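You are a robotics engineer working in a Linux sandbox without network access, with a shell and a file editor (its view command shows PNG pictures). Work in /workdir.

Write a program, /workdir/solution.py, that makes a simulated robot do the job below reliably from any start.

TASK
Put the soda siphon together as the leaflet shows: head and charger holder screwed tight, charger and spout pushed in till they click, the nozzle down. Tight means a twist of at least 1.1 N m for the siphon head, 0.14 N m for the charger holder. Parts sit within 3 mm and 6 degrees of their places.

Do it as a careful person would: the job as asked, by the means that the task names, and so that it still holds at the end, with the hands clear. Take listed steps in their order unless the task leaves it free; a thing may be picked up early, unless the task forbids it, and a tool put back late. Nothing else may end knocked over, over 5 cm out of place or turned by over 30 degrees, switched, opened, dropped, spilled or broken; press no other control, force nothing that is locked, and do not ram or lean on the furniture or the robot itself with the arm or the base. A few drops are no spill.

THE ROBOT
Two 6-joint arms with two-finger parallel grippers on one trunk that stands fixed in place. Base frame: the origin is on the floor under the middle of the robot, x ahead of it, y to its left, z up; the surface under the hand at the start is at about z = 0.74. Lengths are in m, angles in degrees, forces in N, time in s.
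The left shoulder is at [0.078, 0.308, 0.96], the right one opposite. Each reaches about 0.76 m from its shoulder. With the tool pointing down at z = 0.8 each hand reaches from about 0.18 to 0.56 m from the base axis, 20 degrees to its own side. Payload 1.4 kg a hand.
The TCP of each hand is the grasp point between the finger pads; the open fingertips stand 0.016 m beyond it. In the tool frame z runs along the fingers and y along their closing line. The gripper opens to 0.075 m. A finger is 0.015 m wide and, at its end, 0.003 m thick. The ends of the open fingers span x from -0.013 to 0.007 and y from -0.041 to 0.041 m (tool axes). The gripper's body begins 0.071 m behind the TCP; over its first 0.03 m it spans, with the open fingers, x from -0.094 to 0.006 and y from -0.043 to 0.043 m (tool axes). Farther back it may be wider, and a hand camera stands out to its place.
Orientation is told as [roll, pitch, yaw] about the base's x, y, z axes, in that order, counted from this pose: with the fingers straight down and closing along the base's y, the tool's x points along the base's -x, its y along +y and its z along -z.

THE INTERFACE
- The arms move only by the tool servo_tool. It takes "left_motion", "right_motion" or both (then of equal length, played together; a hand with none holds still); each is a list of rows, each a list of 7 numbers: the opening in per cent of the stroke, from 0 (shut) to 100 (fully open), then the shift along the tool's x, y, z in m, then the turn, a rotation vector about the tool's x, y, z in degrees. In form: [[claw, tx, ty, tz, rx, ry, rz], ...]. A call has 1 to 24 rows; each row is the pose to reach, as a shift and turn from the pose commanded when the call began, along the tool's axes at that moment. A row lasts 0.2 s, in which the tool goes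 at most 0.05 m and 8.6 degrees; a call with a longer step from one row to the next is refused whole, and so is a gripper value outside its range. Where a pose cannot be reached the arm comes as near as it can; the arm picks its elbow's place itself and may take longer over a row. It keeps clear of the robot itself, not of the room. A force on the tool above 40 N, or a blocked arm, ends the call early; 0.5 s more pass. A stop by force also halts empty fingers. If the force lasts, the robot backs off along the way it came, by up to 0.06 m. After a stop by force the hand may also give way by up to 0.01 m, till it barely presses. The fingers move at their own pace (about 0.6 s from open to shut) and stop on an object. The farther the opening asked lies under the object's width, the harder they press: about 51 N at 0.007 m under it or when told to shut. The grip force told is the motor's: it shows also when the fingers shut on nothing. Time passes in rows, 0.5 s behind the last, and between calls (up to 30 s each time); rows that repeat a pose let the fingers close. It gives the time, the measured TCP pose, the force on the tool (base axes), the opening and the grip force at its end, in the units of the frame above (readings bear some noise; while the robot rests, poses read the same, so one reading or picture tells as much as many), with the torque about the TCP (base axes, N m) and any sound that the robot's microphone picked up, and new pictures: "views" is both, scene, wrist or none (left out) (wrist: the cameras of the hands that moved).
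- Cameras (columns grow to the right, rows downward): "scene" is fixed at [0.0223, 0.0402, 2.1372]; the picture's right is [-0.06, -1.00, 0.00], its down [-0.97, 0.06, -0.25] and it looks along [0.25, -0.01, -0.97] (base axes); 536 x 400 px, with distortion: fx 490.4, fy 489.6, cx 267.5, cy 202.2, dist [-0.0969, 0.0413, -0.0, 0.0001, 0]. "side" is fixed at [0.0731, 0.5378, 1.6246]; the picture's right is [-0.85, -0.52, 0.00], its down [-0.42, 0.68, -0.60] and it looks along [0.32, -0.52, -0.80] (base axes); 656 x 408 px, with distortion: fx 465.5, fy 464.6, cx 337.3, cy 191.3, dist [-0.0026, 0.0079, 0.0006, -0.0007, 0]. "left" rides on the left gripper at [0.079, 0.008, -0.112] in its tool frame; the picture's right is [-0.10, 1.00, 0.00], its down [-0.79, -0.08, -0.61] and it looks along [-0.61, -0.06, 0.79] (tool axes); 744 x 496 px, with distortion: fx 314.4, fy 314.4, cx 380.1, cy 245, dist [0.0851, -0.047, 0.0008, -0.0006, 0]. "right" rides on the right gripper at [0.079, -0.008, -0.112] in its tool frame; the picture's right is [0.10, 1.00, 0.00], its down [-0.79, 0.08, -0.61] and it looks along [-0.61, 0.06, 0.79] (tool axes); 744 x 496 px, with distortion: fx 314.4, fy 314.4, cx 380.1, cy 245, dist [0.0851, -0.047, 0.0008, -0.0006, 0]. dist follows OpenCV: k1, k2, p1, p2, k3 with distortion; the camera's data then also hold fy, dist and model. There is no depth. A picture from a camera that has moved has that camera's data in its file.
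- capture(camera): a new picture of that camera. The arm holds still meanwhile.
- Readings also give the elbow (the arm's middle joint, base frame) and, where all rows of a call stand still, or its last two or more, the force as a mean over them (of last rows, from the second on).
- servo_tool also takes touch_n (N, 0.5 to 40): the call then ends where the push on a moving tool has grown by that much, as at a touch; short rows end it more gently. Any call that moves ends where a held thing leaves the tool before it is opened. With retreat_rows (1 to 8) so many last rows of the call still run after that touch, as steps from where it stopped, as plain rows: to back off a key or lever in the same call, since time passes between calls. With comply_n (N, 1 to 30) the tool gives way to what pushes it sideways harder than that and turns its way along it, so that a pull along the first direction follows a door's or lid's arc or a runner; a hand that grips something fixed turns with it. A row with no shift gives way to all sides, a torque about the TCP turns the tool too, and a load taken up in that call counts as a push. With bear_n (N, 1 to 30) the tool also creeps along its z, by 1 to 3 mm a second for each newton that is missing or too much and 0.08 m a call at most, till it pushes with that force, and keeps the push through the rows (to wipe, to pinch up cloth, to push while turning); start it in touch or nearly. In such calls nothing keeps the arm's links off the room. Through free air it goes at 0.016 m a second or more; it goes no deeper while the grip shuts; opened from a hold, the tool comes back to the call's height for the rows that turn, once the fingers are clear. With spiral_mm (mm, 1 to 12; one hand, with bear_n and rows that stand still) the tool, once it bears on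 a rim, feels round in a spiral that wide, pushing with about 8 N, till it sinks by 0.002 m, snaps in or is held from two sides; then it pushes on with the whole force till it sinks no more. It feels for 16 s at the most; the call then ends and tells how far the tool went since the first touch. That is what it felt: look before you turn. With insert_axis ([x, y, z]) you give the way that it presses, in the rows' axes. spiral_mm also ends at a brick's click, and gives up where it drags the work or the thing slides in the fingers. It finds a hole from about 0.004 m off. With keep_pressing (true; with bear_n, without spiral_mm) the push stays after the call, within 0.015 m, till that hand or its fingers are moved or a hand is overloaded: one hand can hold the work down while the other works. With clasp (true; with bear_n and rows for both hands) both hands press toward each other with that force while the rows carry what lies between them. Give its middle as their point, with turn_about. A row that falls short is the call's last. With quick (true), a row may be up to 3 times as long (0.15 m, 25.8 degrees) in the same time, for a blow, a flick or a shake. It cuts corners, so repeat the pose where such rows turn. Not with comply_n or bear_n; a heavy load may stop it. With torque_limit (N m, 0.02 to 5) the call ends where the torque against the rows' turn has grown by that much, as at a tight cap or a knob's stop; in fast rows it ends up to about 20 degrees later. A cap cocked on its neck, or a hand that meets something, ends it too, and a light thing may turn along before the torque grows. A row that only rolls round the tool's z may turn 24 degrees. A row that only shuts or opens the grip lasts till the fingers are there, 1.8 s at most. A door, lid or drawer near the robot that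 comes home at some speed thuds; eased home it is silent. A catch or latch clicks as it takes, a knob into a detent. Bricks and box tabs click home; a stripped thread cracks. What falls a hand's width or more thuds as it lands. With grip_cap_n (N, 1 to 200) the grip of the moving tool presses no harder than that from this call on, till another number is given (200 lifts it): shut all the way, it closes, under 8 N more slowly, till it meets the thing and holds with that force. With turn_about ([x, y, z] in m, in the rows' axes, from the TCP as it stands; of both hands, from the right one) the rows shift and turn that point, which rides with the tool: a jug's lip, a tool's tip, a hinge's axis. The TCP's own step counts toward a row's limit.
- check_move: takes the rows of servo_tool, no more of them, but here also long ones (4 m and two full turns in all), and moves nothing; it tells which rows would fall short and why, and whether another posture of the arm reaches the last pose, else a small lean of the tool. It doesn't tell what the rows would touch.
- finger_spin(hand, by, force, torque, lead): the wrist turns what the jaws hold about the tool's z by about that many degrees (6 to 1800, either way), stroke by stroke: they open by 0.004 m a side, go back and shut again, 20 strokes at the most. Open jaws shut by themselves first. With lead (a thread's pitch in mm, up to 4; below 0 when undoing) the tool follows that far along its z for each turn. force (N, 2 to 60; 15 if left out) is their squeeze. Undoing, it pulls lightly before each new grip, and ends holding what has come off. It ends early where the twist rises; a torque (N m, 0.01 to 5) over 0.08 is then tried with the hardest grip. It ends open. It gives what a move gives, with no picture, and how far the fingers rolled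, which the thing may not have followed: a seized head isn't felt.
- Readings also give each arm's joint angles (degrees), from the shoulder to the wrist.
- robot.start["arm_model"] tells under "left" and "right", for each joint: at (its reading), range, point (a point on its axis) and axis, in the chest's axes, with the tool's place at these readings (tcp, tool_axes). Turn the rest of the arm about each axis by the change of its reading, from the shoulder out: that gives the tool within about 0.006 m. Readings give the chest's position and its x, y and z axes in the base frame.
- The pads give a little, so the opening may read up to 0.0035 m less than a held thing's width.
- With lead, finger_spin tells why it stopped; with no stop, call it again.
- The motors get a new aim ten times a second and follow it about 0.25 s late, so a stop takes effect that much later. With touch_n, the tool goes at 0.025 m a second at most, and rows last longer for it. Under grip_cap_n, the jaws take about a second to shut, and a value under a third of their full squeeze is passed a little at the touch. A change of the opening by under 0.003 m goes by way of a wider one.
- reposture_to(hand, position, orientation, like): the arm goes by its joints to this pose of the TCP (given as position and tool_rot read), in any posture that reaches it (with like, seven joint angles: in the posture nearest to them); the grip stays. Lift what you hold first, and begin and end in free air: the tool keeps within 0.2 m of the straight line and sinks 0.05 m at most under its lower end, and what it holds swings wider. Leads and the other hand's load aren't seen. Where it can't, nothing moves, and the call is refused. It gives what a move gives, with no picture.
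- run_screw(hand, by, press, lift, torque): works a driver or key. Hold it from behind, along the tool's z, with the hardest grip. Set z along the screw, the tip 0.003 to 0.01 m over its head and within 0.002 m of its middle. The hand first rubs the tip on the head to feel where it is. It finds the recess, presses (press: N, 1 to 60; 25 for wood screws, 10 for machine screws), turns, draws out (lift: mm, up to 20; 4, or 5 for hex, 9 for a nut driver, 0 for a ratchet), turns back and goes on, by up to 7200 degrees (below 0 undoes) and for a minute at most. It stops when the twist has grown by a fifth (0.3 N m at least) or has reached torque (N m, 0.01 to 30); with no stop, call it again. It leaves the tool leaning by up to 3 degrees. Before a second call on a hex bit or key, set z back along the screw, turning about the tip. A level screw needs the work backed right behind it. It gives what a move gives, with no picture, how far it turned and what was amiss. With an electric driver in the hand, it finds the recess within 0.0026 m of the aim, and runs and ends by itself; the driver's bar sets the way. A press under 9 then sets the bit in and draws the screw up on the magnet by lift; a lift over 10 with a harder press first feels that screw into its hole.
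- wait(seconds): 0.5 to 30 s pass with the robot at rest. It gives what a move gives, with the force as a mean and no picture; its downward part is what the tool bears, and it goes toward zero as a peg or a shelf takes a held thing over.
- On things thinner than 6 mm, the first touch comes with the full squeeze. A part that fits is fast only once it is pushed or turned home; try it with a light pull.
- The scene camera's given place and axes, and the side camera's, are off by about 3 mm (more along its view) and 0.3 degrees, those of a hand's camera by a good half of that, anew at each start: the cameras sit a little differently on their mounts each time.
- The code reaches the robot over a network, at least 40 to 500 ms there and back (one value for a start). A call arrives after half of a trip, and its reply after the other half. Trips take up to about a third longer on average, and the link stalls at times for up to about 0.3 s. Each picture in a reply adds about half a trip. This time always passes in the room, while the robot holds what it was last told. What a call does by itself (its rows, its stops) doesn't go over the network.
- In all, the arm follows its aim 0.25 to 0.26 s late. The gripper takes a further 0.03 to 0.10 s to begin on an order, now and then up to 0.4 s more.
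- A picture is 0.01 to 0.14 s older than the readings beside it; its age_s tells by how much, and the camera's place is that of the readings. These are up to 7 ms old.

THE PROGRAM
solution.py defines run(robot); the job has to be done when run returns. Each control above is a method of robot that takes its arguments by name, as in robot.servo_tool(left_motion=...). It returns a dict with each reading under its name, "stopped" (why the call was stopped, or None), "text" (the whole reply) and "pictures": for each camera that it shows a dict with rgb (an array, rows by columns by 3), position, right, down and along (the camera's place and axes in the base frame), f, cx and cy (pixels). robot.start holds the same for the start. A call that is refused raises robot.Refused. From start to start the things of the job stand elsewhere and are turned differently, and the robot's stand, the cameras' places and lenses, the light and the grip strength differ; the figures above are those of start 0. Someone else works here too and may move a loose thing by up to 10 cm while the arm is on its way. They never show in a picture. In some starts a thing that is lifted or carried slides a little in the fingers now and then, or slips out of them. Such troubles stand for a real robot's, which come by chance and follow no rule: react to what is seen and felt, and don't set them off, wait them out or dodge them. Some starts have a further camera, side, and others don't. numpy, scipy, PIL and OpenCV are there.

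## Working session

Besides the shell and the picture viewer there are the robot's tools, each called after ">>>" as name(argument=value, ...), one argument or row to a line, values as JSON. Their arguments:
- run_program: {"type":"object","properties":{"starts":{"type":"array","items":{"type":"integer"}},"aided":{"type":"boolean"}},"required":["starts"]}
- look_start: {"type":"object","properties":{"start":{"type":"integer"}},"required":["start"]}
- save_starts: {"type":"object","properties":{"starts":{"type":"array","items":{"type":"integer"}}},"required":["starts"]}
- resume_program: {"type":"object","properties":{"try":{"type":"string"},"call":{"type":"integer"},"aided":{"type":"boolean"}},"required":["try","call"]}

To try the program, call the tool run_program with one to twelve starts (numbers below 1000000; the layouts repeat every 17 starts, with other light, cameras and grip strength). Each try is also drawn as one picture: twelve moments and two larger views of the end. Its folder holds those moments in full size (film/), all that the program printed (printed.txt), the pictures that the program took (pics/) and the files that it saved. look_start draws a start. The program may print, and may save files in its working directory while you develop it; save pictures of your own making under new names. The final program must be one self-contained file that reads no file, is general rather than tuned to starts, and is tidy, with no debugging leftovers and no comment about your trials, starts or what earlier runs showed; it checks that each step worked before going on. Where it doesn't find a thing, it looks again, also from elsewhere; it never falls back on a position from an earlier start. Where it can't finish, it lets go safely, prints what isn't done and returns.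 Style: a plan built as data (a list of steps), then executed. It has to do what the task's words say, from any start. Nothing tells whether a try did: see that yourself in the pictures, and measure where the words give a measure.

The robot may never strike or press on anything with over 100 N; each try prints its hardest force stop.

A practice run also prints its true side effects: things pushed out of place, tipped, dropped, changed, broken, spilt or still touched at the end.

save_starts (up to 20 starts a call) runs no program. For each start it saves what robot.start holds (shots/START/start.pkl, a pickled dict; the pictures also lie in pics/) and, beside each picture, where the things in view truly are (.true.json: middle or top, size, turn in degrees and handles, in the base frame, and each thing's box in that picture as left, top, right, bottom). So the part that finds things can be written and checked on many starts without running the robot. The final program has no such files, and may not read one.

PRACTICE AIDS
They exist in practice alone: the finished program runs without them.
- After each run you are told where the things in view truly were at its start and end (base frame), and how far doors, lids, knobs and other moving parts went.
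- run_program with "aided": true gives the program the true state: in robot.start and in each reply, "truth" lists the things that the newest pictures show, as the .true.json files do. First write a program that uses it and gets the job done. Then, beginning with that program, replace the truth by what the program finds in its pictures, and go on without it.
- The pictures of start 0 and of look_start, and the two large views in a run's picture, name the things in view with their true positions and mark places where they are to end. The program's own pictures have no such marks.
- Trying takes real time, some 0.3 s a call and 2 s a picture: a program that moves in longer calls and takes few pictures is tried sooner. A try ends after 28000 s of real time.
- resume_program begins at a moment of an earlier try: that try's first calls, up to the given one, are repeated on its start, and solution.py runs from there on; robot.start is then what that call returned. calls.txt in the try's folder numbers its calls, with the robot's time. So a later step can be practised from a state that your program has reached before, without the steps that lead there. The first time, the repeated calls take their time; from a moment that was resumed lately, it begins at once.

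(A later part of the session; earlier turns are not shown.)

```bash
cd /workdir; cat src/j_job.py
```

```text
# ---------------------------------------------------------------- looking round

SURVEY = [(0.25, 0.32, 0, 0), (0.38, 0.33, 12, 0), (0.38, 0.17, 15, 30), (0.26, 0.13, 0, 10)]
RESTLESS = spread((0.25, 0.25, 0.02), (0.02, 0.02, 0.1))
PUSHED = spread((2.5, 2.5, 0.1), (0.1, 0.1, 2))
SLIPPED = spread(0.6, (1, 2.2, 1))


def park(rig, side):
    """A hand goes out of the way, unless it holds the siphon."""
    goal = rig.belief.posture(side, PARKED[side])[0]
    if (side not in rig.grips or rig.belief.load(side)) and effort(rig.belief.q[side], goal) > 8:
        rig.travel(side, goal)


def survey(rig):
    """Both hands photograph the table in turn."""
    belief, shots = rig.belief, []
    for side in sorted(SIDES, key=lambda s: -abs(belief.pose(s)[1, 3])):
        park(rig, side)
    for side in SIDES:
        for x, y, tilt, yaw in SURVEY:
            tool = pose((x, y * OUTWARD[side], 0.99), tool_turns([tilt], [-yaw * OUTWARD[side]])[0])
            rig.travel(side, belief.posture(side, tool)[0])
            shots.append(Shot(rig.eyes, side, rig.picture(side)))
        park(rig, side)
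    read_survey(rig.eyes, shots)
    middle = pose(origin(belief.pose("leaflet")) - 0.18 * X)
    rig.missing = {name: (middle, {}) for name in MARKS if name not in belief.local}


def look(rig, side, *sought):
    """Takes a picture and brings the belief up to date. Tells of each thing whether it is seen, or None if unsure."""
    belief = rig.belief
    view = rig.eyes.view(side, rig.picture(side))
    for thing in belief.things():
        if belief.parent[thing] is None and thing != "leaflet":
            belief.loosen(thing, RESTLESS)
    rig.eyes.track_fingers(view)
    return rig.eyes.track_all(view, sought)


def confirmed(rig, name, sides):
    """Whether a closer look shows a thing where it is believed to be; if not, it is forgotten."""
    belief = rig.belief
    for side in sides:
        q = viewpoint(rig, side, apply(belief.pose(name), SHAPES[name].centre)[None], subject=belief.stack(name))
        if q is not None:
            rig.travel(side, q)
            if look(rig, side, name)[name]:
                return True
    belief.forget(name)
    return False


def on_its_seat(rig, name, last):
    """Whether a lost part that was last over its seat now sits there."""
    belief, part = rig.belief, PARTS.get(name)
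    if part is None or part.base not in belief.local or belief.root(part.base) != "foot":
        return False
    off = inverse(belief.pose(part.base) @ part.seat) @ last
    if norm(cross(origin(off), np.array(part.way))) > 0.03:
        return False
    belief.put(name, part.seat @ spins(yaw_of(off)), spread((1, 1, 3), (2, 2, 8)), part.base)
    return confirmed(rig, name, [side for side in (WORKER, HELPER) if side not in rig.grips])


def search(rig, name, last):
    """Looks for a thing on the table from one place after another, first where it last was."""
    belief, shots = rig.belief, []
    hold(rig, None)
    for side in SIDES:
        rise(rig, side)
        rig.claw[side] = rig.claw[side] if side in rig.grips else 100.0
    middle = origin(belief.pose("leaflet")) - 0.18 * X
    places = [middle + (x, y, 0) for x in (-0.1, 0.08) for y in np.arange(-0.3, 0.31, 0.12)]
    for place in [np.r_[last[:2], TABLE]] + sorted(places, key=lambda p: norm(p - last)):
        points = place + np.array(box((-0.04, 0.04), (-0.04, 0.04), (0.02,)))
        side = max(SIDES, key=lambda s: place[1] * OUTWARD[s] - 0.3 * (s in rig.grips))
        park(rig, OTHER[side])
        q = viewpoint(rig, side, points, distances=(0.33, 0.4), tilts=(8, 22, 35))
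        if q is not None:
            rig.travel(side, q)
            shots.append(Shot(rig.eyes, side, rig.picture(side)))
            rig.eyes.track_all(shots[-1].recall(rig.eyes))
            if len(shots) > 1 and find_in_shots(rig.eyes, shots[:-4:-1], name):
                if confirmed(rig, name, (side, OTHER[side])):
                    return True
                shots = []
    return False


def find_all(rig):
    """Finds what is lost, and what has not shown where it should."""
    belief = rig.belief
    for name in [name for name in belief.things() if belief.parent[name] is None]:
        if all(rig.eyes.misses[other] > 1 for other in belief.stack(name)[:2]):
            rig.lose(name)
    for name in (name for name in MARKS if name in rig.missing):
        last, borne = rig.missing[name]
        if not (on_its_seat(rig, name, last) or search(rig, name, apply(last, SHAPES[name].centre))):
            raise Trouble(f"the {name} is nowhere to be seen")
        del rig.missing[name]
        for other, (local, parent) in borne.items():
            belief.local[name] = belief.local[name] @ spins(yaw_of(last) - yaw_of(belief.pose(name)))
            belief.put(other, local, spread(0.7, (1, 1, 8)), parent)


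def rise(rig, side):
    """A low hand goes straight up, as far as there is room."""
    hand, room = rig.belief.pose(side), Room(rig.belief, rig.widths, side)
    goals = rig.belief.eased(side, shifted(hand, np.arange(0.03, 0.97 - hand[2, 3], 0.03)[:, None] * Z))
    if len(goals):
        free = np.isfinite(np.cumsum(rate(room, goals[:, None])))
        if free.any():
            rig.go(side, goals[free][-1])


# ---------------------------------------------------------------- taking and putting

def over_table(tool, width):
    """The tool's pose, raised where the fingertips would touch the table."""
    tips = np.array(box((-6, 5.5), (-width / 2 / MM - 2.3, width / 2 / MM + 2.3), (16,))) * MM
    return shifted(tool, max(TABLE + 0.5 * MM - apply(tool, tips)[:, 2].min(), 0) * Z)


def grasp(rig, side, name, grip, taken):
    """Brings the open hand to a part, watching it, and shuts the fingers on it."""
    belief, planned = rig.belief, rig.belief.pose(name)
    unspun = lambda T: T @ spins(yaw_of(inverse(T) @ planned) * PARTS[name].round)
    tool = lambda back: withdrawn(over_table(unspun(belief.pose(name)) @ taken, grip.opening()), back)
    rig.claw[side] = grip.opening() / STROKE * 100
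    rig.travel(side, belief.posture(side, belief.eased(side, tool(STAND_OFF)))[0])
    belief.loosen(belief.root(name), PUSHED)
    for back, pace in ((0.012, 0.35), (0, 0.2)):
        expected, seen = origin(tool(0)), look(rig, side, name)
        if seen[name] is False or (back and belief.leeway < 3 * MM and not any(seen[other] for other in belief.stack(name))):
            back_off(rig, side)
            if belief.parent[name] is None:
                rig.lose(name)
            raise Trouble(f"the {name} is not where it was")
        if norm(origin(tool(0)) - expected) > 0.02:
            raise Trouble(f"the {name} has moved")
        rig.go(side, belief.eased(side, tool(back)) if back else tool(0), pace)
    rig.trim(side, tool(0), 1.2, tries=3)
    if norm(rig.miss(side, tool(0))[0]) > 6:
        back_off(rig, side)
        raise Trouble(f"the hand does not get to the {name}")
    rig.grip(side, 0)
    if not -5 < rig.widths[side] / MM - grip.width < 3.5:
        let_go(rig, side, grip.opening())
        if belief.parent[name] is None:
            rig.lose(name)
        raise Trouble(f"the fingers did not close on the {name}")
    rig.grips[side] = grip


def back_off(rig, side):
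    hand = rig.belief.pose(side)
    for goal in (rig.belief.eased(side, withdrawn(hand, 0.04)), shifted(hand, 0.04 * Z)):
        if rig.belief.posture(side, goal)[1] > 0:
            return rig.go(side, goal, 0.3)


def let_go(rig, side, width):
    rig.grips.pop(side, None)
    rig.grip(side, width)
    back_off(rig, side)


def hold(rig, grip):
    """The helping hand steadies the siphon with this grip; with None it lets go."""
    belief = rig.belief
    if rig.grips.get(HELPER) is grip or belief.load(HELPER):
        return
    if HELPER in rig.grips:
        let_go(rig, HELPER, rig.grips[HELPER].opening())
    if grip:
        park(rig, WORKER)
        cost, taken = choose_hold(rig, grip)
        if not np.isfinite(cost):
            raise Trouble("the helping hand cannot get at the siphon")
        grasp(rig, HELPER, "bottle", grip, taken)
        rig.steady = belief.q[HELPER]
    belief.loosen("foot", PUSHED)
    belief.loosen("bottle", spread((0.5, 0.5, 0.1), 0.7))
    look(rig, HELPER)


def take(rig, name, choice):
    """Lifts a part, or draws it off its base."""
    belief, part, side, grip = rig.belief, PARTS[name], choice.side, choice.grip
    if not np.isfinite(choice.cost):
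        raise Trouble(f"no hand can take the {name} to its place")
    park(rig, OTHER[side])
    belief.local[name] = belief.local[name] @ choice.spin
    grasp(rig, side, name, grip, choice.grasp)
    out = -rotate(axes(belief.pose(name)), part.way) * (part.entry * MM + HOVER) if belief.parent[name] else LIFT * Z
    middle = apply(choice.grasp, grip.middle())
    belief.attach(name, side)
    belief.loosen(name, spread((0.7, 3, 0.5), (2, 1, 2)), middle)
    belief.tie(name, side, middle, (0, 0, 0), [1], 0.3)
    rig.go(side, shifted(belief.pose(side), out), pace=0.3)
    check_hold(rig, side)


def may_have_slid(rig, side, cov=SLIPPED):
    belief, name = rig.belief, rig.belief.load(side)
    belief.loosen(name, cov, apply(inverse(belief.local[name]), rig.grips[side].middle()))


def check_hold(rig, side):
    """Sees how the part lies in the fingers now."""
    may_have_slid(rig, side)
    look(rig, side, rig.belief.load(side))


def rate_held(rig, side, goals, entry):
    name = rig.belief.load(side)
    return rate_placings(rig, side, name, rig.grips[side], inverse(rig.belief.local[name])[None], goals, entry)[0]


def hover(rig, side, frame, seats, entry):
    """Carries a held part to just before the best of its seats; returns the tool's pose as a function of the way left."""
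    belief, name = rig.belief, rig.belief.load(side)
    cost = rate_held(rig, side, belief.pose(frame) @ seats, entry)
    if not np.isfinite(cost.min()):
        raise Trouble(f"the {name} cannot be put down as it is held")
    chosen = seats[cost.argmin()]
    out = -np.array(PARTS[name].way) if entry else axes(chosen).T @ Z
    tool = lambda left: belief.pose(frame) @ chosen @ pose(out * left * MM) @ inverse(belief.local[name])
    hovers = np.array([tool(entry + HOVER / MM + more) for more in (20, 10, 0)])
    cost = rate(Room(belief, rig.widths, side), hovers[:, None]) + (0, 2, 4)
    rig.travel(side, belief.posture(side, hovers[cost.argmin() if np.isfinite(cost.min()) else -1])[0])
    if frame:
        belief.loosen(belief.root(frame), PUSHED)
    check_hold(rig, side)
    return tool


def set_down(rig, side, goals):
    """Lowers a held part till it stands, and lets it go."""
    belief, name = rig.belief, rig.belief.load(side)
    tool = hover(rig, side, None, goals, 0)
    rig.trim(side, tool(22), 1.5, origin(belief.local[name]), tries=2)
    rig.go(side, tool(4), pace=0.3)
    rig.go(side, tool(-1), pace=0.15, free=False)
    belief.attach(name, None)
    let_go(rig, side, (rig.grips[side].width + 12) * MM)
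    belief.loosen(name, spread(2, 3))
    if goals[0][2, 2] > 0.99:
        belief.tie(name, None, (0, 0, 0), origin(goals[0]), [2], 0.1, (Z, Z), 0.1)
    if look(rig, side, name)[name] is False:
        rig.lose(name)
        raise Trouble(f"the {name} did not stay where it was put")


def move(rig, name, goals):
    """Puts a part elsewhere on the table."""
    choice = choose(rig, name, goals)
    take(rig, name, choice)
    set_down(rig, choice.side, goals)


# ---------------------------------------------------------------- fitting

def doubt_across(belief, name):
    """The covariance of a part's leading end against its base, across its way and in the room's axes."""
    part = PARTS[name]
    way = rotate(axes(part.seat), part.way)
    across = axes(belief.pose(part.base)) @ (np.eye(3) - np.outer(way, way))
    return across @ belief.doubt(name, part.base) @ across.T


def widest_doubt(belief, name):
    return np.sqrt(np.linalg.eigvalsh(doubt_across(belief, name))[-1])


def watch(rig, side, name, later):
    """A free hand goes where its camera shows best how a part meets its base."""
    belief = rig.belief
    if side in rig.grips:
        return
    points = np.array([origin(belief.pose(name)), apply(belief.pose(name), SHAPES[name].centre)])
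    doubt = doubt_across(belief, name)
    q = viewpoint(rig, side, points, doubt * (3 * MM) ** 2 / np.trace(doubt), belief.stack(PARTS[name].base), later)
    if q is not None:
        rig.claw[side] = 100.0
        rig.travel(side, q)
        look(rig, side, name)


def astray(rig, side, name):
    """Both hands look at a held part and its base; True if the siphon should show but does not.
    Unless the other hand sees the part, it may have slid in the fingers."""
    mark = "bottle" if "bottle" in rig.belief.stack("foot") else "foot"
    across = look(rig, OTHER[side], name, mark)
    if not across[name]:
        may_have_slid(rig, side)
    seen = (across[mark], look(rig, side, name, mark)[mark])
    return False in seen and True not in seen


def line_up(rig, side, name, tool):
    """Moves and looks until it is sure where the part's leading end is before its seat."""
    belief, part, other = rig.belief, PARTS[name], OTHER[side]
    later = belief.posture(side, np.array([tool(part.entry), tool(part.entry / 2), tool(0)]))[0]
    sure = (0.35 + part.play / 3.5) * MM
    watch(rig, other, name, later)
    for slack in (1, 1.3, 1.7, 2.5, 3):
        rig.go(side, tool(part.entry + 5), pace=0.2)
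        if astray(rig, side, name):
            raise Trouble(f"the {part.base} is not where it was")
        if widest_doubt(belief, name) > slack * sure:
            watch(rig, other, name, later)
        elif norm(rig.miss(side, tool(part.entry + 5), origin(belief.local[name]))[0]) < 4 * slack:
            return
    raise Trouble(f"the {name} does not line up with its place")


def push(rig, side, name, goal, slack=6):
    """Leads a held part along its way to within some mm of a goal. Where it meets a rim, it feels round for the way in."""
    belief = rig.belief
    way, share = rotate(axes(belief.pose(name)), PARTS[name].way), np.r_[1:25, 0] / 24
    spiral = rotate(turn(way, 1080 * share), unit(cross(way, X - Y + Z))) * share[:, None]
    for path in [rig.line(side, goal, 0.004)] + [belief.posture(side, shifted(goal, spiral * mm * MM))[0] for mm in (4, 7)]:
        rig.follow(side, path, free=False)
        if rig.miss(side, goal, origin(belief.local[name]))[0] @ way > -slack or "snap" in rig.heard:
            return
    if not PARTS[name].snaps:
        raise Trouble(f"the {name} does not go in")
    rig.go(side, goal, 0.2, free=False)


def enter(rig, side, name, tool):
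    """Leads the part home past its rims, seeing on the way that it does go in."""
    belief, part = rig.belief, PARTS[name]
    way = rotate(axes(belief.pose(name)), part.way)
    for rim in (part.entry, *part.rims):
        left = max(rim - 8, part.over)
        rig.trim(side, tool(rim + 4), max(part.play / 4, 0.55), origin(belief.local[name]), way)
        push(rig, side, name, tool(left))
        if "snap" not in rig.heard and rim == part.entry:
            may_have_slid(rig, side, SLIPPED / 2)
            if astray(rig, side, name) or widest_doubt(belief, name) > max(part.play, 2.5) * MM:
                raise Trouble(f"the {name} is not seen going in")
            off = apply(inverse(belief.pose(part.base) @ part.seat), origin(belief.pose(name))) / MM
            if -off @ part.way > left + 6 + part.snaps or norm(cross(off, np.array(part.way))) > part.play + 2.5:
                raise Trouble(f"the {name} misses its place")
    if not part.snaps and left > part.over:
        push(rig, side, name, tool(part.over), 6 + np.clip(1.5 * part.over, 0, 6))


def press_home(rig, side, name):
    """Pushes harder and harder until the part clicks, while the other hand pushes back."""
    belief, other = rig.belief, OTHER[side]
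    way, at = rotate(axes(belief.pose(name)), PARTS[name].way), origin(belief.pose(name))
    slack = {hand: rig.drives[hand].command for hand in SIDES}
    for push in np.arange(3, 19, 3)[:, None] * way:
        clicked = "snap" in rig.heard
        back = rig.strain(other, -push, at) + rig.strain(other, push * Z, origin(belief.pose("bottle")))
        if not rig.ramp({side: slack[side] + rig.strain(side, push, at), other: slack[other] + back}) or clicked:
            break
    rig.ramp({side: belief.q[side] + rig.drives[side].trail[:, 0], other: slack[other]})
    if "snap" not in rig.heard:
        raise Trouble(f"the {name} does not click")


def settle(belief, name, rows=(0, 1, 2)):
    """The part is known to sit on its base."""
    part = PARTS[name]
    mouth = -np.array(part.way) * part.entry * MM
    belief.tie(name, part.base, mouth, apply(part.seat, mouth), list(rows), 0.7, (Z, Z), 1.0)


def insert(rig, side, name):
    """Puts a held part on its base, and sees that it sits there."""
    belief, part = rig.belief, PARTS[name]
    tool = hover(rig, side, part.base, part.seats(), part.entry)
    try:
        line_up(rig, side, name, tool)
        rig.heard = ""
        enter(rig, side, name, tool)
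        if part.snaps:
            press_home(rig, side, name)
    except Trouble:
        if belief.load(side):
            rig.go(side, tool(part.entry + HOVER / MM), pace=0.2)
            belief.loosen("foot", PUSHED)
            if astray(rig, side, name):
                rig.lose("foot")
        raise
    belief.attach(name, part.base)
    let_go(rig, side, (rig.grips[side].width + 12) * MM)
    belief.local[name] = belief.local[name] @ pose(np.array(part.way) * max(part.over, 0) * 0.7 * MM)
    belief.loosen(name, spread((1.5, 1.5, 2 + part.over / 3), 2), -np.array(part.way) * part.entry * MM)
    if not part.snaps:
        if not any([look(rig, hand, name)[name] for hand in (side, OTHER[side])]):
            rig.lose(name)
        if not seated(belief, name):
            raise Trouble(f"the {name} does not sit in its place")
    settle(belief, name)


# ---------------------------------------------------------------- screwing

def wind(rig, name, thread, degrees):
    """Turns a gripped part clockwise along its thread by so many degrees, or until it is tight and the twist
    rises no more. Returns how far it went before it began to bind, and the greatest twist."""
    belief, drive, sense = rig.belief, rig.drives[WORKER], np.sign(degrees)
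    hand, axis = belief.pose(WORKER), pose(origin(belief.pose(name)))

    def postures(angles):
        screw = pose(-np.outer(2 + sense * thread.pitch * angles / 360, Z) * MM, turn(Z, -sense * angles))
        return belief.posture(WORKER, axis @ screw @ inverse(axis) @ hand)[0]

    aim, went, careful, borne, twists = 0.0, 0.0, 0, 0.0, [0.0]
    while aim < abs(degrees) and max(twists) < (thread.enough if twists[-1] < max(twists) else thread.aim):
        last, aim = aim, min(aim + (thread.step if careful else 50), abs(degrees))
        if careful:
            more, borne = max(twists[-1], 0) - borne, max(twists[-1], 0)
            step = np.diff(postures(np.array([last, aim])), axis=0)[0] + rig.strain(WORKER, torque=-sense * more * Z)
            done = rig.ramp({WORKER: drive.command + step})
        else:
            done, borne = rig.follow(WORKER, postures(np.linspace(last, aim, 6)[1:]), 0.6, free=False,
                                     torque_limit=thread.snug + 0.04), 0.0
        if "out of reach" in rig.reply["text"]:
            degrees = 0
        turned = (40 - sense * np.degrees(angle_about(Z, hand[:3, 1], belief.pose(WORKER)[:3, 1]))) % 360 - 40
        twists.append(sense * (rig.reply[WORKER + "_ft_torque"][2] - sense * drive.trail[5, 1] * STIFFNESS[5]))
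        careful = 3 if not done or twists[-1] > thread.snug else max(careful - 1, 0)
        aim = aim if done else max(turned, last + 1)
        went = turned if max(twists[:-1]) < 0.5 else went
    return sense * went, max(twists)


def stroke(rig, name, thread, wanted):
    """Takes hold of a part on its thread, turns it and lets go; returns how far it went, and the greatest twist."""
    belief = rig.belief
    hold(rig, thread.hold)
    taken, degrees = choose_stroke(rig, name, thread.grip, wanted)
    grasp(rig, WORKER, name, thread.grip, taken)
    turned, twist = wind(rig, name, thread, degrees)
    rig.relax(WORKER)
    sunk = min(thread.pitch * turned / 360, max(off_seat(belief, name)[0] + thread.travel, 0))
    belief.local[name] = belief.local[name] @ seat(0, 0, -sunk, -turned)
    belief.loosen(name, spread((0.3, 0.3, 0.7), (0.5, 0.5, 4 + 6 * twist)))
    belief.loosen("foot", PUSHED)
    belief.loosen("bottle", spread((0.5, 0.5, 0.1), (twist, twist, 0)))
    settle(belief, name, (0, 1))
    let_go(rig, WORKER, thread.grip.opening())
    look(rig, WORKER, name)
    return turned, twist


# ---------------------------------------------------------------- the steps

def place_foot(rig):
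    """Clears a spot that both hands reach well, and stands the foot on it."""
    belief = rig.belief
    rig.spot, in_the_way = choose_spot(belief)
    for name in in_the_way:
        move(rig, name, free_place(rig, name))
    if norm(rig.spot - origin(belief.pose("foot"))) > 0.008:
        move(rig, "foot", pose(rig.spot) @ SPINS)
    if norm(rig.spot - origin(belief.pose("foot"))) > 0.012:
        raise Trouble("the foot is not on its spot")


def fit(rig, name):
    """Brings a part to its seat, by way of another place on the table if no one grasp will do."""
    belief, part = rig.belief, PARTS[name]
    sides = (WORKER,) if part.hold else SIDES
    seats = lambda: belief.pose(part.base) @ part.seats()
    best = lambda: choose(rig, name, seats(), part.entry, sides)
    if belief.stack("foot") == ["foot"] and norm(rig.spot - origin(belief.pose("foot"))) > 0.025:
        tidy_up(rig)
        place_foot(rig)
    if belief.parent[name] in SIDES and not np.isfinite(rate_held(rig, belief.parent[name], seats(), part.entry).min()):
        set_down(rig, belief.parent[name], free_place(rig, name, sides))
    if belief.parent[name] not in SIDES:
        if seated(belief, name) and not part.snaps:
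            return
        hold(rig, part.hold)
        if (choice := best()).cost > 25 and part.hold:
            hold(rig, None)
            choice = best()
        for _ in range(3):
            if choice.cost > 25 + 5 * belief.leeway / MM:
                move(rig, name, free_place(rig, name, sides))
                choice = best()
        take(rig, name, choice)
    hold(rig, part.hold)
    insert(rig, belief.parent[name], name)


def screw(rig, name):
    """Turns a part, stroke by stroke, until it is tight and all the way down. If it binds early, it is turned back."""
    thread = THREADS[name]
    for _ in range(30):
        twist = stroke(rig, name, thread, 360)[1]
        if twist >= thread.enough:
            break
        if twist > 0.6:
            hold(rig, None)
    else:
        raise Trouble(f"the {name} does not get tight")
    look(rig, HELPER)
    sunk = -off_seat(rig.belief, name)[0]
    if sunk < thread.travel - 3:
        left = 360 * max(sunk / thread.pitch, 0.5)
        for _ in range(8):
            left += stroke(rig, name, thread, -left)[0] if left > 30 else 0
        raise Trouble(f"the {name} binds before it is down")


def swivel(rig):
    """Turns the whole siphon until its lever points to the helping hand, which then can hold it by the collar."""
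    belief = rig.belief
    hold(rig, None)
    park(rig, HELPER)
    along = (belief.pose("bottle") @ choose_hold(rig, COLLAR, without=["head"])[1])[:3, 2]
    yaw = np.clip(np.degrees(np.arctan2(along[0], -along[1])), -55, -25)
    for _ in range(4):
        by = (yaw_of(belief.pose("head")) - yaw + 180) % 360 - 180
        if abs(by) < 7:
            return
        stroke(rig, "head", dataclasses.replace(THREADS["head"], pitch=0, hold=None), by)
    raise Trouble("the siphon does not turn")


def stand_clear(rig):
    hold(rig, None)
    for side in SIDES:
        park(rig, side)


def tidy_up(rig, keep=()):
    """After a mishap: what is lost is looked for, and the hands give up what the step does not need."""
    belief = rig.belief
    if WORKER in rig.grips and not belief.load(WORKER):
        rig.relax(WORKER)
        let_go(rig, WORKER, rig.grips[WORKER].opening())
    find_all(rig)
    for side in SIDES:
        if belief.load(side) and belief.load(side) not in keep:
            set_down(rig, side, free_place(rig, belief.load(side)))
```

```bash
cd /workdir; cat src/k_main.py; cat dev.py
```

```text
PLAN = [
    ("look over the table", survey),
    ("stand the foot in the middle", place_foot),
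    ("set the bottle in the foot", fit, "bottle"),
    ("put the sleeve in the neck", fit, "sleeve"),
    ("put the riser tube in", fit, "tube"),
    ("lay the gasket on the tube", fit, "gasket"),
    ("set the head on the bottle", fit, "head"),
    ("screw the head tight", screw, "head"),
    ("turn the siphon toward the hands", swivel),
    ("push the spout in", fit, "spout"),
    ("push the charger in", fit, "charger"),
    ("set the holder over the charger", fit, "holder"),
    ("screw the holder tight", screw, "holder"),
    ("take the hands away", stand_clear),
]
TRIES = 10


def attempt(rig, action, arguments):
    """Tries a step until it works, halfway afresh with empty hands; False if it does not."""
    for count in range(TRIES):
        rig.belief.leeway = min(count, 5) * MM
        try:
            if count == TRIES // 2:
                tidy_up(rig)
                stand_clear(rig)
            tidy_up(rig, arguments)
            action(rig, *arguments)
            return True
        except Exception as trouble:
            print(f"Trouble: {trouble}.")
    return False


def run(robot):
    rig = Rig(robot)
    for number, (_, action, *arguments) in enumerate(PLAN):
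        if not attempt(rig, action, arguments):
            rig.missing.clear()
            attempt(rig, stand_clear, ())
            print("Not done:", "; ".join(step[0] for step in PLAN[number:]))
            return
    print("The siphon is put together.")


# ================================================================ development wrapper
import os, pickle, time, traceback
np.set_printoptions(precision=1, suppress=True, linewidth=200)
cv2.setNumThreads(1)
TRUE = {'siphon foot': 'foot', 'siphon bottle': 'bottle', 'neck sleeve': 'sleeve', 'riser tube': 'tube', 'head gasket': 'gasket',
        'siphon head': 'head', 'siphon spout': 'spout', 'soda charger': 'charger', 'charger holder': 'holder', 'drying block': 'block'}
DEV = dict(calls=0, truth={}, notes=[], rig=None, log=None, keep=True)


def L(*a):
    if DEV['log'] is None: DEV['log'] = open('log.txt', 'a')
    print(*a, file=DEV['log'], flush=True)


def _call(self, name, **kw):
    reply = _call0(self, name, **kw)
    DEV['calls'] += 1
    for t in reply.get('truth') or []:
        if t['name'] in TRUE: DEV['truth'][TRUE[t['name']]] = t
    if name != 'capture':
        with open('calls.pkl', 'ab') as f: pickle.dump((DEV['calls'], name, kw, {k: v for k, v in reply.items() if k != 'pictures'}, dict(self.belief.q)), f)
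        sides = [s for s in SIDES if s + '_motion' in kw or kw.get('hand') == s] or SIDES
        opts = {k: v for k, v in kw.items() if not k.endswith('_motion')}
        extra = [l for l in reply['text'].split('\n') if not l.startswith(('clock', 'left_', 'right_', 'chest', 'left joints', 'right joints'))]
        L(f" #{DEV['calls']} {reply['clock']:.0f}s {name[:5]}", *[f"{s[0]} n{len(kw.get(s + '_motion', []))} p{origin(self.belief.pose(s)) * 1000} F{np.array(reply.get(s + '_mean force', reply[s + '_force']))} T{np.round(reply[s + '_ft_torque'], 2).tolist()} w{self.widths[s] * 1000:.1f}/{reply[s + '_grip_force']:.0f}" for s in sides],
          opts or '', reply['stopped'] or '', ' '.join(extra)[:400])
    return reply


_call0, Rig.call = Rig.call, _call


def _go(self, side, goal, *a, **kw):
    reply = _go0(self, side, goal, *a, **kw)
    t = twist_to(goal, self.belief.pose(side))
    L(f"   go miss {t[:3] * 1000} {np.degrees(norm(t[3:])):.1f}deg")
    return reply


_go0, Rig.go = Rig.go, _go


def _trim(self, side, goal, mm, point=(0, 0, 0), *a, **kw):
    c = DEV['calls']
    r = _trim0(self, side, goal, mm, point, *a, **kw)
    off, angle = self.miss(side, goal, point)
    L(f"   trim {r} in {DEV['calls'] - c} miss {off} {angle:.1f}deg")
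    return r


_trim0, Rig.trim = Rig.trim, _trim


def _note(self, view, m):
    DEV['notes'].append((m.name, m.support, norm(m.z), m.outline.uv.copy() if len(m.outline.points) else None))


Eyes.note = _note


def _look(rig, side, *sought):
    DEV['notes'].clear()
    pic0 = rig.picture
    keep = []
    rig.picture = lambda s: keep.append(pic0(s)) or keep[-1]
    before = rig.belief.copy()
    try: result = _look0(rig, side, *sought)
    finally: del rig.picture
    seen = DEV['seen']
    im = cv2.resize(keep[0]['rgb'][..., ::-1], None, fx=2, fy=2)
    for n, s, z, uv in DEV['notes']:
        if uv is not None:
            for u in uv: cv2.circle(im, tuple(np.round(2 * u + .5).astype(int).tolist()), 1, (0, 255, 0) if seen.get(n, True) else (0, 0, 255), -1)
    cv2.imwrite(f"v{DEV['calls']:03d}.jpg", im, [cv2.IMWRITE_JPEG_QUALITY, 70])
    if DEV.get('keep'): pdump((before, dict(rig.widths), rig.eyes.grey, side, {k: v for k, v in keep[0].items() if k != 'rgb'}, cv2.imencode('.jpg', keep[0]['rgb'], [cv2.IMWRITE_JPEG_QUALITY, 97])[1]), f"v{DEV['calls']:03d}.pkl")
    L(f" #{DEV['calls']} LOOK {side[0]} {','.join(f'{n}={result[n]}' for n in sought)}", ' '.join(f"{n[:4]}{'+' if seen.get(n, True) else '?' if seen[n] is None else '!'}{s:.2f}/{z:.0f}" for n, s, z, _ in DEV['notes']))
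    b = rig.belief
    for n in b.things():
        if b.parent[n] in SIDES and PARTS.get(n):
            base = PARTS[n].base
            line = f"     {n} in hand {origin(b.local[n]) * 1000} ax {b.local[n][:3, 2] * 57.3}"
            if base in b.local:
                T = inverse(b.pose(base) @ PARTS[n].seat) @ b.pose(n)
                line += f" to seat {origin(T) * 1000} {degrees_between(T[:3, 2], Z):.1f}deg sd {np.sqrt(np.diag(b.doubt(n, base))) * 1000}"
                if n in DEV['truth'] and base in DEV['truth']:
                    e = (true_centre(b, n) - true_centre(b, base) - DEV['truth'][n]['centre'] + DEV['truth'][base]['centre']) * 1000
                    line += f" ERR {e} tilt {degrees_between(b.pose(n)[:3, 2], Z):.0f}/{DEV['truth'][n]['tilt']}"
            L(line)
    return result


def _track_all(self, *a, **kw):
    DEV['seen'] = _track_all0(self, *a, **kw)
    return DEV['seen']


_track_all0, Eyes.track_all = Eyes.track_all, _track_all


def _wind(rig, name, thread, degrees):
    r = _wind0(rig, name, thread, degrees)
    t = DEV['truth'].get(name)
    L(f"   WIND {name} plan {degrees:.0f} went {r[0]:.0f} twist {r[1]:.2f} friction {rig.drives[WORKER].trail[5, 1] * 10:.2f} short {off_seat(rig.belief, name)[0]:.1f}", (t['yaw'], t['foot_top_z'][0], t['tilt']) if t else '')
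    return r


_wind0, wind = wind, _wind


def _push(rig, side, name, goal, *a):
    c = DEV['calls']
    try: return _push0(rig, side, name, goal, *a)
    finally:
        b = rig.belief; T = inverse(b.pose(PARTS[name].base) @ PARTS[name].seat) @ b.pose(name)
        L(f"   PUSH {name} calls {DEV['calls'] - c} miss {rig.miss(side, goal, origin(b.local[name]))[0]} to seat {origin(T) * 1000}")


_push0, push = push, _push


def _take(rig, name, c):
    if c.grip: L(f"   TAKE {name} {c.side} cost {c.cost:.1f} grip {c.grip.at} tilt {degrees_between(c.grasp[:3, 2], -Z):.0f} up {c.grasp[2, 0]:.1f}")
    return _take0(rig, name, c)


_take0, take = take, _take
_look0, look = look, _look


def true_centre(b, n):
    return apply(b.pose(n), np.array({'head': (19.5e-3, 12.8e-3, .034), 'spout': (-.0155, 0, -.0095)}.get(n, SHAPES[n].centre)))


def dump(rig):
    b = rig.belief
    for n in b.things():
        if n == 'leaflet': continue
        t = DEV['truth'].get(n)
        if b.parent[n] or n == 'foot':
            L(f"    {n} on {b.parent[n]} {origin(b.local[n]) * 1000} tilt {degrees_between(b.local[n][:3, 2], Z):.1f} yaw {np.degrees(np.arctan2(*b.pose(n)[1::-1, 0])):.0f}",
              f"true {t['centre']} z{t['foot_top_z']} tilt {t['tilt']} yaw {t['yaw']}" if t else '')


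def save(rig, tag, i):
    state = {k: v for k, v in vars(rig).items() if k not in ('robot', 'reply')}
    pdump((state, DEV['calls'], DEV['truth'], i), f'state{tag}.pkl')


def restore(robot, path):
    state, DEV['calls'], DEV['truth'], i = pload(path)
    rig = Rig.__new__(Rig)
    vars(rig).update(state, robot=robot, reply=robot.start)
    known = [BODY, COLLAR] + [g for p in PARTS.values() for g in p.grips] + [t.grip for t in THREADS.values()]
    rig.grips = {s: min(known, key=lambda k: (k != g, k.at != g.at)) for s, g in rig.grips.items()}
    return rig, i


def attempt(rig, action, arguments):
    for k in range(TRIES):
        rig.belief.leeway = min(k, 5) * MM
        try:
            if k == TRIES // 2:
                tidy_up(rig)
                stand_clear(rig)
            tidy_up(rig, arguments)
            action(rig, *arguments)
            return True
        except Exception as trouble:
            if not isinstance(trouble, Trouble): L('!! CRASH', traceback.format_exc()); print('CRASH', repr(trouble))
            where = traceback.extract_tb(trouble.__traceback__)
            L(f"!! TROUBLE after call {DEV['calls']}: {trouble} <", ' '.join(f.name for f in where[1:] if f.name[0] != '_'))
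            dump(rig)
            save(rig, f"{DEV['step']}_{DEV['calls']}", DEV['step'])
            print(f"#{DEV['calls']} {trouble}")
    return False


def run(robot):
    t0 = time.time()
    rig, first = restore(robot, RESUME) if RESUME else (Rig(robot), 0)
    for i, (_, action, *arguments) in list(enumerate(PLAN))[first:]:
        L(f"== step {i} {action.__name__} {arguments} after call {DEV['calls']} real {time.time() - t0:.0f}s cpu {time.process_time():.0f}")
        DEV['step'] = i
        save(rig, i, i)
        try: ok = attempt(rig, action, arguments)
        except Exception as e:
            L(traceback.format_exc()); print('CRASH', i, action.__name__, arguments, repr(e)); dump(rig); return
        dump(rig)
        if not ok:
            L('== FAILED'); print('FAILED', i, action.__name__, arguments); return
    L(f"== end after call {DEV['calls']} real {time.time() - t0:.0f}s"); save(rig, len(PLAN), len(PLAN))
```

```bash
cd /workdir; cat src/e_vision.py
```

```text
# ---------------------------------------------------------------- seeing

def ramp(x, zero, one):
    return np.clip((x - zero) / (one - zero), 0, 1)


# How well a colour suits a surface, from its brightness v and its green and blue shares g and b; the table is 1.
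COLOURS = {
    "black": lambda v, g, b: ramp(v, 0.7, 0.42) * ramp(b, 0.55, 0.75) * ramp(b, 1.6, 1.3),
    "red": lambda v, g, b: ramp(g, 0.78, 0.58) * ramp(b - g, -0.16, -0.08),
    "orange": lambda v, g, b: ramp(g, 0.74, 0.62) * ramp(b - g, -0.06, -0.13) * ramp(v, 0.22, 0.42),
    "gold": lambda v, g, b: ramp(g, 0.58, 0.68) * ramp(b - g, -0.2, -0.38),
    "wood": lambda v, g, b: ramp(g, 0.58, 0.68) * ramp(b - g, -0.07, -0.16) * ramp(b - g, -0.48, -0.36),
    "blue": lambda v, g, b: ramp(b, 1.18, 1.52),
    "paper": lambda v, g, b: ramp(v, 0.95, 1.3) * ramp(b, 0.65, 0.8) * ramp(b, 1.4, 1.2),
    "white top": lambda v, g, b: ramp(v, 0.75, 1.1) * ramp(b, 0.65, 0.8) * ramp(b, 1.4, 1.2) * ramp(
        v / (cv2.morphologyEx(v, cv2.MORPH_OPEN, np.ones((27, 27))) + 0.01), 1.04, 1.22),
    "white": lambda v, g, b: ramp(v, 0.2, 0.4) * ramp(b, 0.65, 0.8) * ramp(b, 1.4, 1.2),
}
LOOKS_LIKE = {"hand": "black", "black top": "black", "hole": "black", "gold top": "gold", "white top": "white"}
PALETTE = [LOOKS_LIKE.get(s, s) for s in SURFACES]
NONE, HAND = SURFACES.index("none"), SURFACES.index("hand")


def sample(image, uv):
    """Bilinear samples at an array of pixels with three dimensions."""
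    uv = uv.astype(np.float32)
    return cv2.remap(image, uv[..., 0], uv[..., 1], cv2.INTER_LINEAR, borderMode=cv2.BORDER_REPLICATE)


def windows(image, uv, reach):
    """The square patches around some pixels."""
    uv = np.round(uv).astype(int)
    low = uv.min(0)
    crop = cv2.warpAffine(image, np.c_[np.eye(2), reach - low], (uv.max(0) - low + 2 * reach + 1).tolist(),
                          flags=cv2.INTER_NEAREST)
    return sliding_window_view(crop, (2 * reach + 1,) * 2)[uv[:, 1] - low[1], uv[:, 0] - low[0]]


class View:
    """A hand camera's picture, with its colours told against the table's."""

    def __init__(self, side, picture, grey):
        self.side, self.camera, self.lens = side, side + " camera", Lens(picture)
        self.image = picture["rgb"].astype(np.float32) / np.float32(grey)
        self.maps = {}

    def colour(self, name):
        if "shares" not in self.maps:
            red, green, blue = cv2.split(cv2.GaussianBlur(self.image, (0, 0), 0.7))
            self.maps["shares"] = (np.maximum(np.maximum(red, green), blue), (green + 0.05) / (red + 0.05),
                                   (blue + 0.05) / (red + 0.05))
        if name not in self.maps:
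            self.maps[name] = COLOURS[name](*self.maps["shares"])
        return self.maps[name]

    def edges(self):
        """Each pixel's edge strength times the cosine and the sine of twice its direction."""
        if "edges" not in self.maps:
            tone = cv2.GaussianBlur(np.sqrt(self.image + 0.05), (0, 0), 0.8)
            gx, gy = cv2.Sobel(tone, -1, 1, 0, scale=0.125), cv2.Sobel(tone, -1, 0, 1, scale=0.125)
            xx, yy, xy = (cv2.transform(a * b, np.ones((1, 3))) for a, b in ((gx, gx), (gy, gy), (gx, gy)))
            size = np.sqrt(xx + yy) + 1e-6
            gain = 1 / (size * (size + 0.014))
            self.maps["edges"] = ((xx - yy) * gain, 2 * xy * gain)
        return self.maps["edges"]

    def suits(self, outline, fetch):
        """How well the colours on both sides suit each point of an outline; fetch(map, points, side) reads a map."""
        result = None
        for a, b in set(zip(outline.inner, outline.outer)):
            chosen, weight = np.flatnonzero((outline.inner == a) & (outline.outer == b)), np.float32(1)
            for own, far, side in ((PALETTE[a], PALETTE[b], -1), (PALETTE[b], PALETTE[a], 1)):
                if own in COLOURS:
                    weight = weight * (0.2 + 0.8 * fetch(self.colour(own), chosen, side))
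                elif own == "none" and far in COLOURS and far != "white":
                    weight = weight * (1 - 0.3 * fetch(self.colour(far), chosen, side))
            if np.ndim(weight):
                result = np.ones((len(outline.uv),) + weight.shape[1:], np.float32) if result is None else result
                result[chosen] = weight
        return 1 if result is None else result


def scenery(belief, widths, camera, without=()):
    """All known shapes with their poses in a camera's axes."""
    back = inverse(belief.pose(camera))
    shapes = {name: SHAPES[name] for name in belief.things()}
    shapes.update({side: hand_shape(side, round(widths[side], 4)) for side in SIDES})
    return {name: (shape, back @ belief.pose(name)) for name, shape in shapes.items() if name not in without}


def cast(scene, rays):
    """Distance, surface and the number in the scene of what each ray from the camera meets first."""
    depth, surface, number = np.full(len(rays), np.inf), np.zeros(len(rays), int), np.full(len(rays), -1)
    for i, (shape, T) in enumerate(scene):
        d, s = shape.cast(T, rays)
        nearer = d < depth
        depth[nearer], surface[nearer], number[nearer] = d[nearer], s[nearer], i
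    return depth, surface, number


class Outline:
    """The visible edges of a shape whose pose T is given in the camera's axes."""

    def __init__(self, shape, T, lens, others, count=150):
        self.lens, self.points, self.share = lens, np.zeros((0, 3)), 0.0
        distance = max(norm(apply(T, shape.centre)), 0.06)
        spacing = max(2.2 * distance / lens.f[0], shape.radius / 50)
        points, tangents = shape.edges(origin(inverse(T)), spacing)
        seen, along = apply(T, points), tangents @ axes(T).T
        across = cross(unit(seen), along)
        keep = lens.inside(lens.pixels(seen), 4) & (norm(across) > 0.1)
        if not keep.any():
            return
        length = (norm(across) * spacing * lens.f[0] / norm(seen))[keep]
        points, tangents, seen, across = points[keep], tangents[keep], seen[keep], unit(across[keep])
        aside = across * 0.25 * distance / lens.f[0]
        rays = unit(np.vstack([seen - aside, seen + aside]))
        depth, surface = (a.reshape(2, -1) for a in shape.cast(T, rays))
        own = (depth.max(0) > norm(seen) - MM) & (surface[0] != surface[1])
        points, tangents, seen, across = points[own], tangents[own], seen[own], across[own]
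        depth, surface = depth[:, own], surface[:, own]
        wide = aside[own] * 6
        near, behind, _ = (a.reshape(2, -1) for a in cast(others, unit(np.vstack([seen - wide, seen + wide]))))
        surface = np.where((near < depth - MM) & (surface == NONE), behind, surface)
        looks = np.array(PALETTE)[surface]
        clear = (near.min(0) > norm(seen) - 3 * MM) & ~((looks[0] == looks[1]) & (behind == HAND).any(0))
        self.share = clear.sum() / max(len(clear), 1) * keep.mean()
        self.length = length[own] @ clear
        run = np.cumsum(length[own] * clear) / max(self.length / count, 1.5)
        chosen = np.flatnonzero(np.diff(np.floor(run), prepend=0))
        self.points, self.tangents = points[chosen], tangents[chosen]
        self.inner, self.outer = surface[:, chosen]
        self.across = across[chosen] @ axes(T)
        outward, along = np.diff(1.0 * np.isinf(depth[:, chosen]), axis=0)[0], (self.points - shape.centre)[:, 2] / shape.radius
        self.swell = np.c_[outward, outward * along]
        self.place(T)

    def place(self, T):
        """Projects the same points for another pose: pixels, normals, and pixels per twist."""
        seen = apply(T, self.points)
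        self.uv = self.lens.pixels(seen)
        by_shift = np.swapaxes(self.lens.pixels(seen[:, None] + 1e-5 * np.eye(3)) - self.uv[:, None], 1, 2) / 1e-5
        tangent = unit(rotate(by_shift, self.tangents @ axes(T).T))
        normal = tangent[:, ::-1] * [-1, 1]
        self.normal = normal * np.where(dot(normal, rotate(by_shift, self.across @ axes(T).T)) < 0, -1, 1)[:, None]
        self.by_twist = np.concatenate([by_shift, -by_shift @ skew(seen - origin(T))], -1)
        self.normal_by_twist = np.einsum("ni,nij->nj", self.normal, self.by_twist)


class Match:
    """A shape fitted to a picture. The pose is prior + root @ z, so z counts standard deviations.
    Glare may swell or shrink the outline by so many pixels."""

    def __init__(self, view, shape, prior, cov, others, glare):
        self.view, self.shape, self.prior, self.others, self.glare = view, shape, prior, others, glare
        values, vectors = np.linalg.eigh(cov + spread(0.3, 0.2))
        self.root = vectors * np.sqrt(np.abs(values))
        self.z, self.support, self.outline = np.zeros(6), 0.0, None

    def pose(self):
        return nudged(self.prior, self.root @ self.z)

    def draw(self):
        self.outline = Outline(self.shape, self.pose(), self.view.lens, self.others)
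        return len(self.outline.points) >= 12 and self.view.lens.inside(self.outline.uv).all()

    def blur(self):
        """How many pixels the prior leaves open."""
        return np.sqrt((norm(self.outline.by_twist @ self.root) ** 2).mean(0).max())

    def scan(self, reach, bends=True):
        """Tries all shifts within reach for a few changes of size and tilt, and keeps the best."""
        line, view = self.outline, self.view
        field = line.by_twist @ self.root
        mean = field.mean(0)
        still = np.linalg.svd(mean)[2][2:].T
        _, sizes, ways = np.linalg.svd(line.normal_by_twist @ self.root @ still, full_matrices=False)
        steps = np.minimum(2.0 * sizes[:3] / np.sqrt(len(field)) / 1.3, [5, 2, 1] if bends else 0).astype(int)
        trials = np.array(list(itertools.product(*(np.arange(-n, n + 1) * 2.2 / (n + 0.3) for n in steps))))
        trials = trials[norm(trials) < 2.9] @ ways[:3] @ still.T
        offsets = np.clip(np.round(np.einsum("nij,tj->tni", field, trials)), -25, 25).astype(int)
        slack = np.abs(offsets).max()
        angle = 2 * np.arctan2(line.normal[:, 1], line.normal[:, 0]).astype(np.float32)[:, None, None]
        cos, sin = (windows(m, line.uv, reach + slack) for m in view.edges())
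        response = np.maximum(cos * np.cos(angle) + sin * np.sin(angle), 0) * view.suits(
            line, lambda m, i, side: windows(m, line.uv[i] + 2 * side * line.normal[i], reach + slack))
        response = cv2.dilate(response.reshape(-1, response.shape[2]), np.ones((3, 3))).reshape(response.shape)
        patches = sliding_window_view(response, (2 * reach + 1,) * 2, axis=(1, 2))
        shifts = np.stack(np.meshgrid(*[np.arange(-reach, reach + 1)] * 2), -1) @ np.linalg.pinv(mean).T
        best = -np.inf
        for trial, offset in zip(trials, offsets + slack):
            fit = cv2.blur(patches[np.arange(len(offset)), offset[:, 1], offset[:, 0]].mean(0), (2, 2), anchor=(0, 0))
            score = fit - dot(self.z + trial + shifts, self.z + trial + shifts) / 150
            if score.max() > best:
                best, at = score.max(), np.unravel_index(score.argmax(), score.shape)
                z, self.support = self.z + trial + shifts[at], fit[at]
        self.z = z

    def probe(self, reach):
        """The distance along each normal to the likeliest edge, and how good that edge is."""
        line, view = self.outline, self.view
        s = np.arange(-reach - 1.25, reach + 1.3, 0.5)
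        path = line.uv[:, None] + s[:, None] * line.normal[:, None]
        beside = (line.normal[:, ::-1] * [-1, 1])[:, None]
        profile = sum(sample(view.image, path + k * beside) for k in (-1, 0, 1)) / 3
        step = norm(profile[:, 3:] - profile[:, :-3])
        s, path = (s[3:] + s[:-3]) / 2, (path[:, 3:] + path[:, :-3]) / 2
        angle = 2 * np.arctan2(line.normal[:, 1], line.normal[:, 0])[:, None]
        cos, sin = (sample(m, path) for m in view.edges())
        good = np.maximum(cos * np.cos(angle) + sin * np.sin(angle), 0) * view.suits(
            line, lambda m, i, side: sample(m, path[i] + 2 * side * line.normal[i, None]))
        peak = (step[:, 1:-1] >= step[:, 2:]) & (step[:, 1:-1] > step[:, :-2])
        score = peak * good[:, 1:-1] * np.sqrt(step[:, 1:-1]) * np.exp(-0.5 * (s[1:-1] / (0.8 * reach)) ** 2)
        rows, i = np.arange(len(score)), score.argmax(1) + 1
        a, b, c = step[rows, i - 1], step[rows, i], step[rows, i + 1]
        found = score.max(1) > 0
        return np.where(found, s[i] + 0.25 * (a - c) / np.minimum(a - 2 * b + c, -1e-6), 0), found * good[rows, i]

    def settle(self, reach):
        """One round of robust least squares on the edges near the outline."""
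        self.outline.place(self.pose())
        gap, good = self.probe(reach)
        J, swell = self.outline.normal_by_twist, self.glare * self.outline.swell
        A, fit = np.c_[J @ self.root, swell], np.r_[self.z, 0, 0]
        gap = gap + A @ fit
        trust = good * min(self.outline.length / 6, 40) / len(gap) / max(0.5, reach / 3) ** 2
        for _ in range(5):
            weight = trust / (1 + ((gap - A @ fit) / (reach / 3)) ** 2)
            fit = np.linalg.solve(A.T @ (weight[:, None] * A) + np.eye(8), A.T @ (weight * gap))
        self.z, self.support = fit[:6], float(np.mean(good * ramp(np.abs(gap - A @ fit), 1.6, 0.6)))
        told = np.linalg.inv(swell.T @ (weight[:, None] * swell) + np.eye(2)) @ (swell.T * weight)
        weighed = J.T * weight - (J.T * weight) @ swell @ told
        self.information, self.pull = weighed @ J, weighed @ gap

    def find(self, guess=None, reach=70):
        """Looks near the guess, or as far around the prior as that leaves open. False if the shape is out of view."""
        if guess is not None:
            self.z = np.linalg.solve(self.root, twist_to(self.prior, guess))
        if not self.draw():
            return False
        if self.blur() > 1.2:
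            self.scan(int(min(3.5 * self.blur() + 2, reach)))
        return True

    def polish(self):
        for reaches in ((4, 3), (2, 1.5, 1.5)):
            if not self.draw():
                self.support = 0.0
                return
            for reach in reaches:
                self.settle(reach)

    def merit(self):
        """The support, less for a shape that is mostly hidden."""
        return self.support * min(self.outline.share + 0.25, 1)

    def overlap(self, colour):
        """How well a colour's patch in the picture and that colour on the shape coincide."""
        T, grid = self.pose(), np.linspace(-1.2, 1.2, 90) * self.shape.radius
        middle = apply(T, self.shape.centre)
        across = unit(cross(middle, Y))
        rays = unit(middle + grid[:, None, None] * across + grid[:, None] * cross(unit(middle), across)).reshape(-1, 3)
        uv = self.view.lens.pixels(rays)
        _, surface, number = cast([(self.shape, T), *self.others], rays)
        drawn, seen = np.array(PALETTE)[surface] == colour, sample(self.view.colour(colour), uv[None])[0]
        told = self.view.lens.inside(uv) & ((number == 0) | ~drawn)
        return np.minimum(drawn, seen) @ told / (np.maximum(drawn, seen) @ told + 1)

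    def evidence(self, swing=0.0):
        """The fit as information, no surer than shapes and lenses allow, nor than so many degrees of a swing
        between the fingers."""
        T = self.pose()
        middle = apply(T, self.outline.points.mean(0))
        floor = spread(0.12 + 0.7 * norm(middle), 0.3)
        floor[:3, :3] += np.outer(middle, middle) * 0.005 ** 2
        M, tool = carry(origin(T) - middle), inverse(MOUNTS[self.view.side])
        hinge = carry(origin(T) - origin(tool))[:, 3:] @ tool[:3, 1] * np.radians(swing)
        soften = np.linalg.inv(np.eye(6) + self.information @ (M @ floor @ M.T + np.outer(hinge, hinge)))
        return soften @ self.information, soften @ self.pull
```

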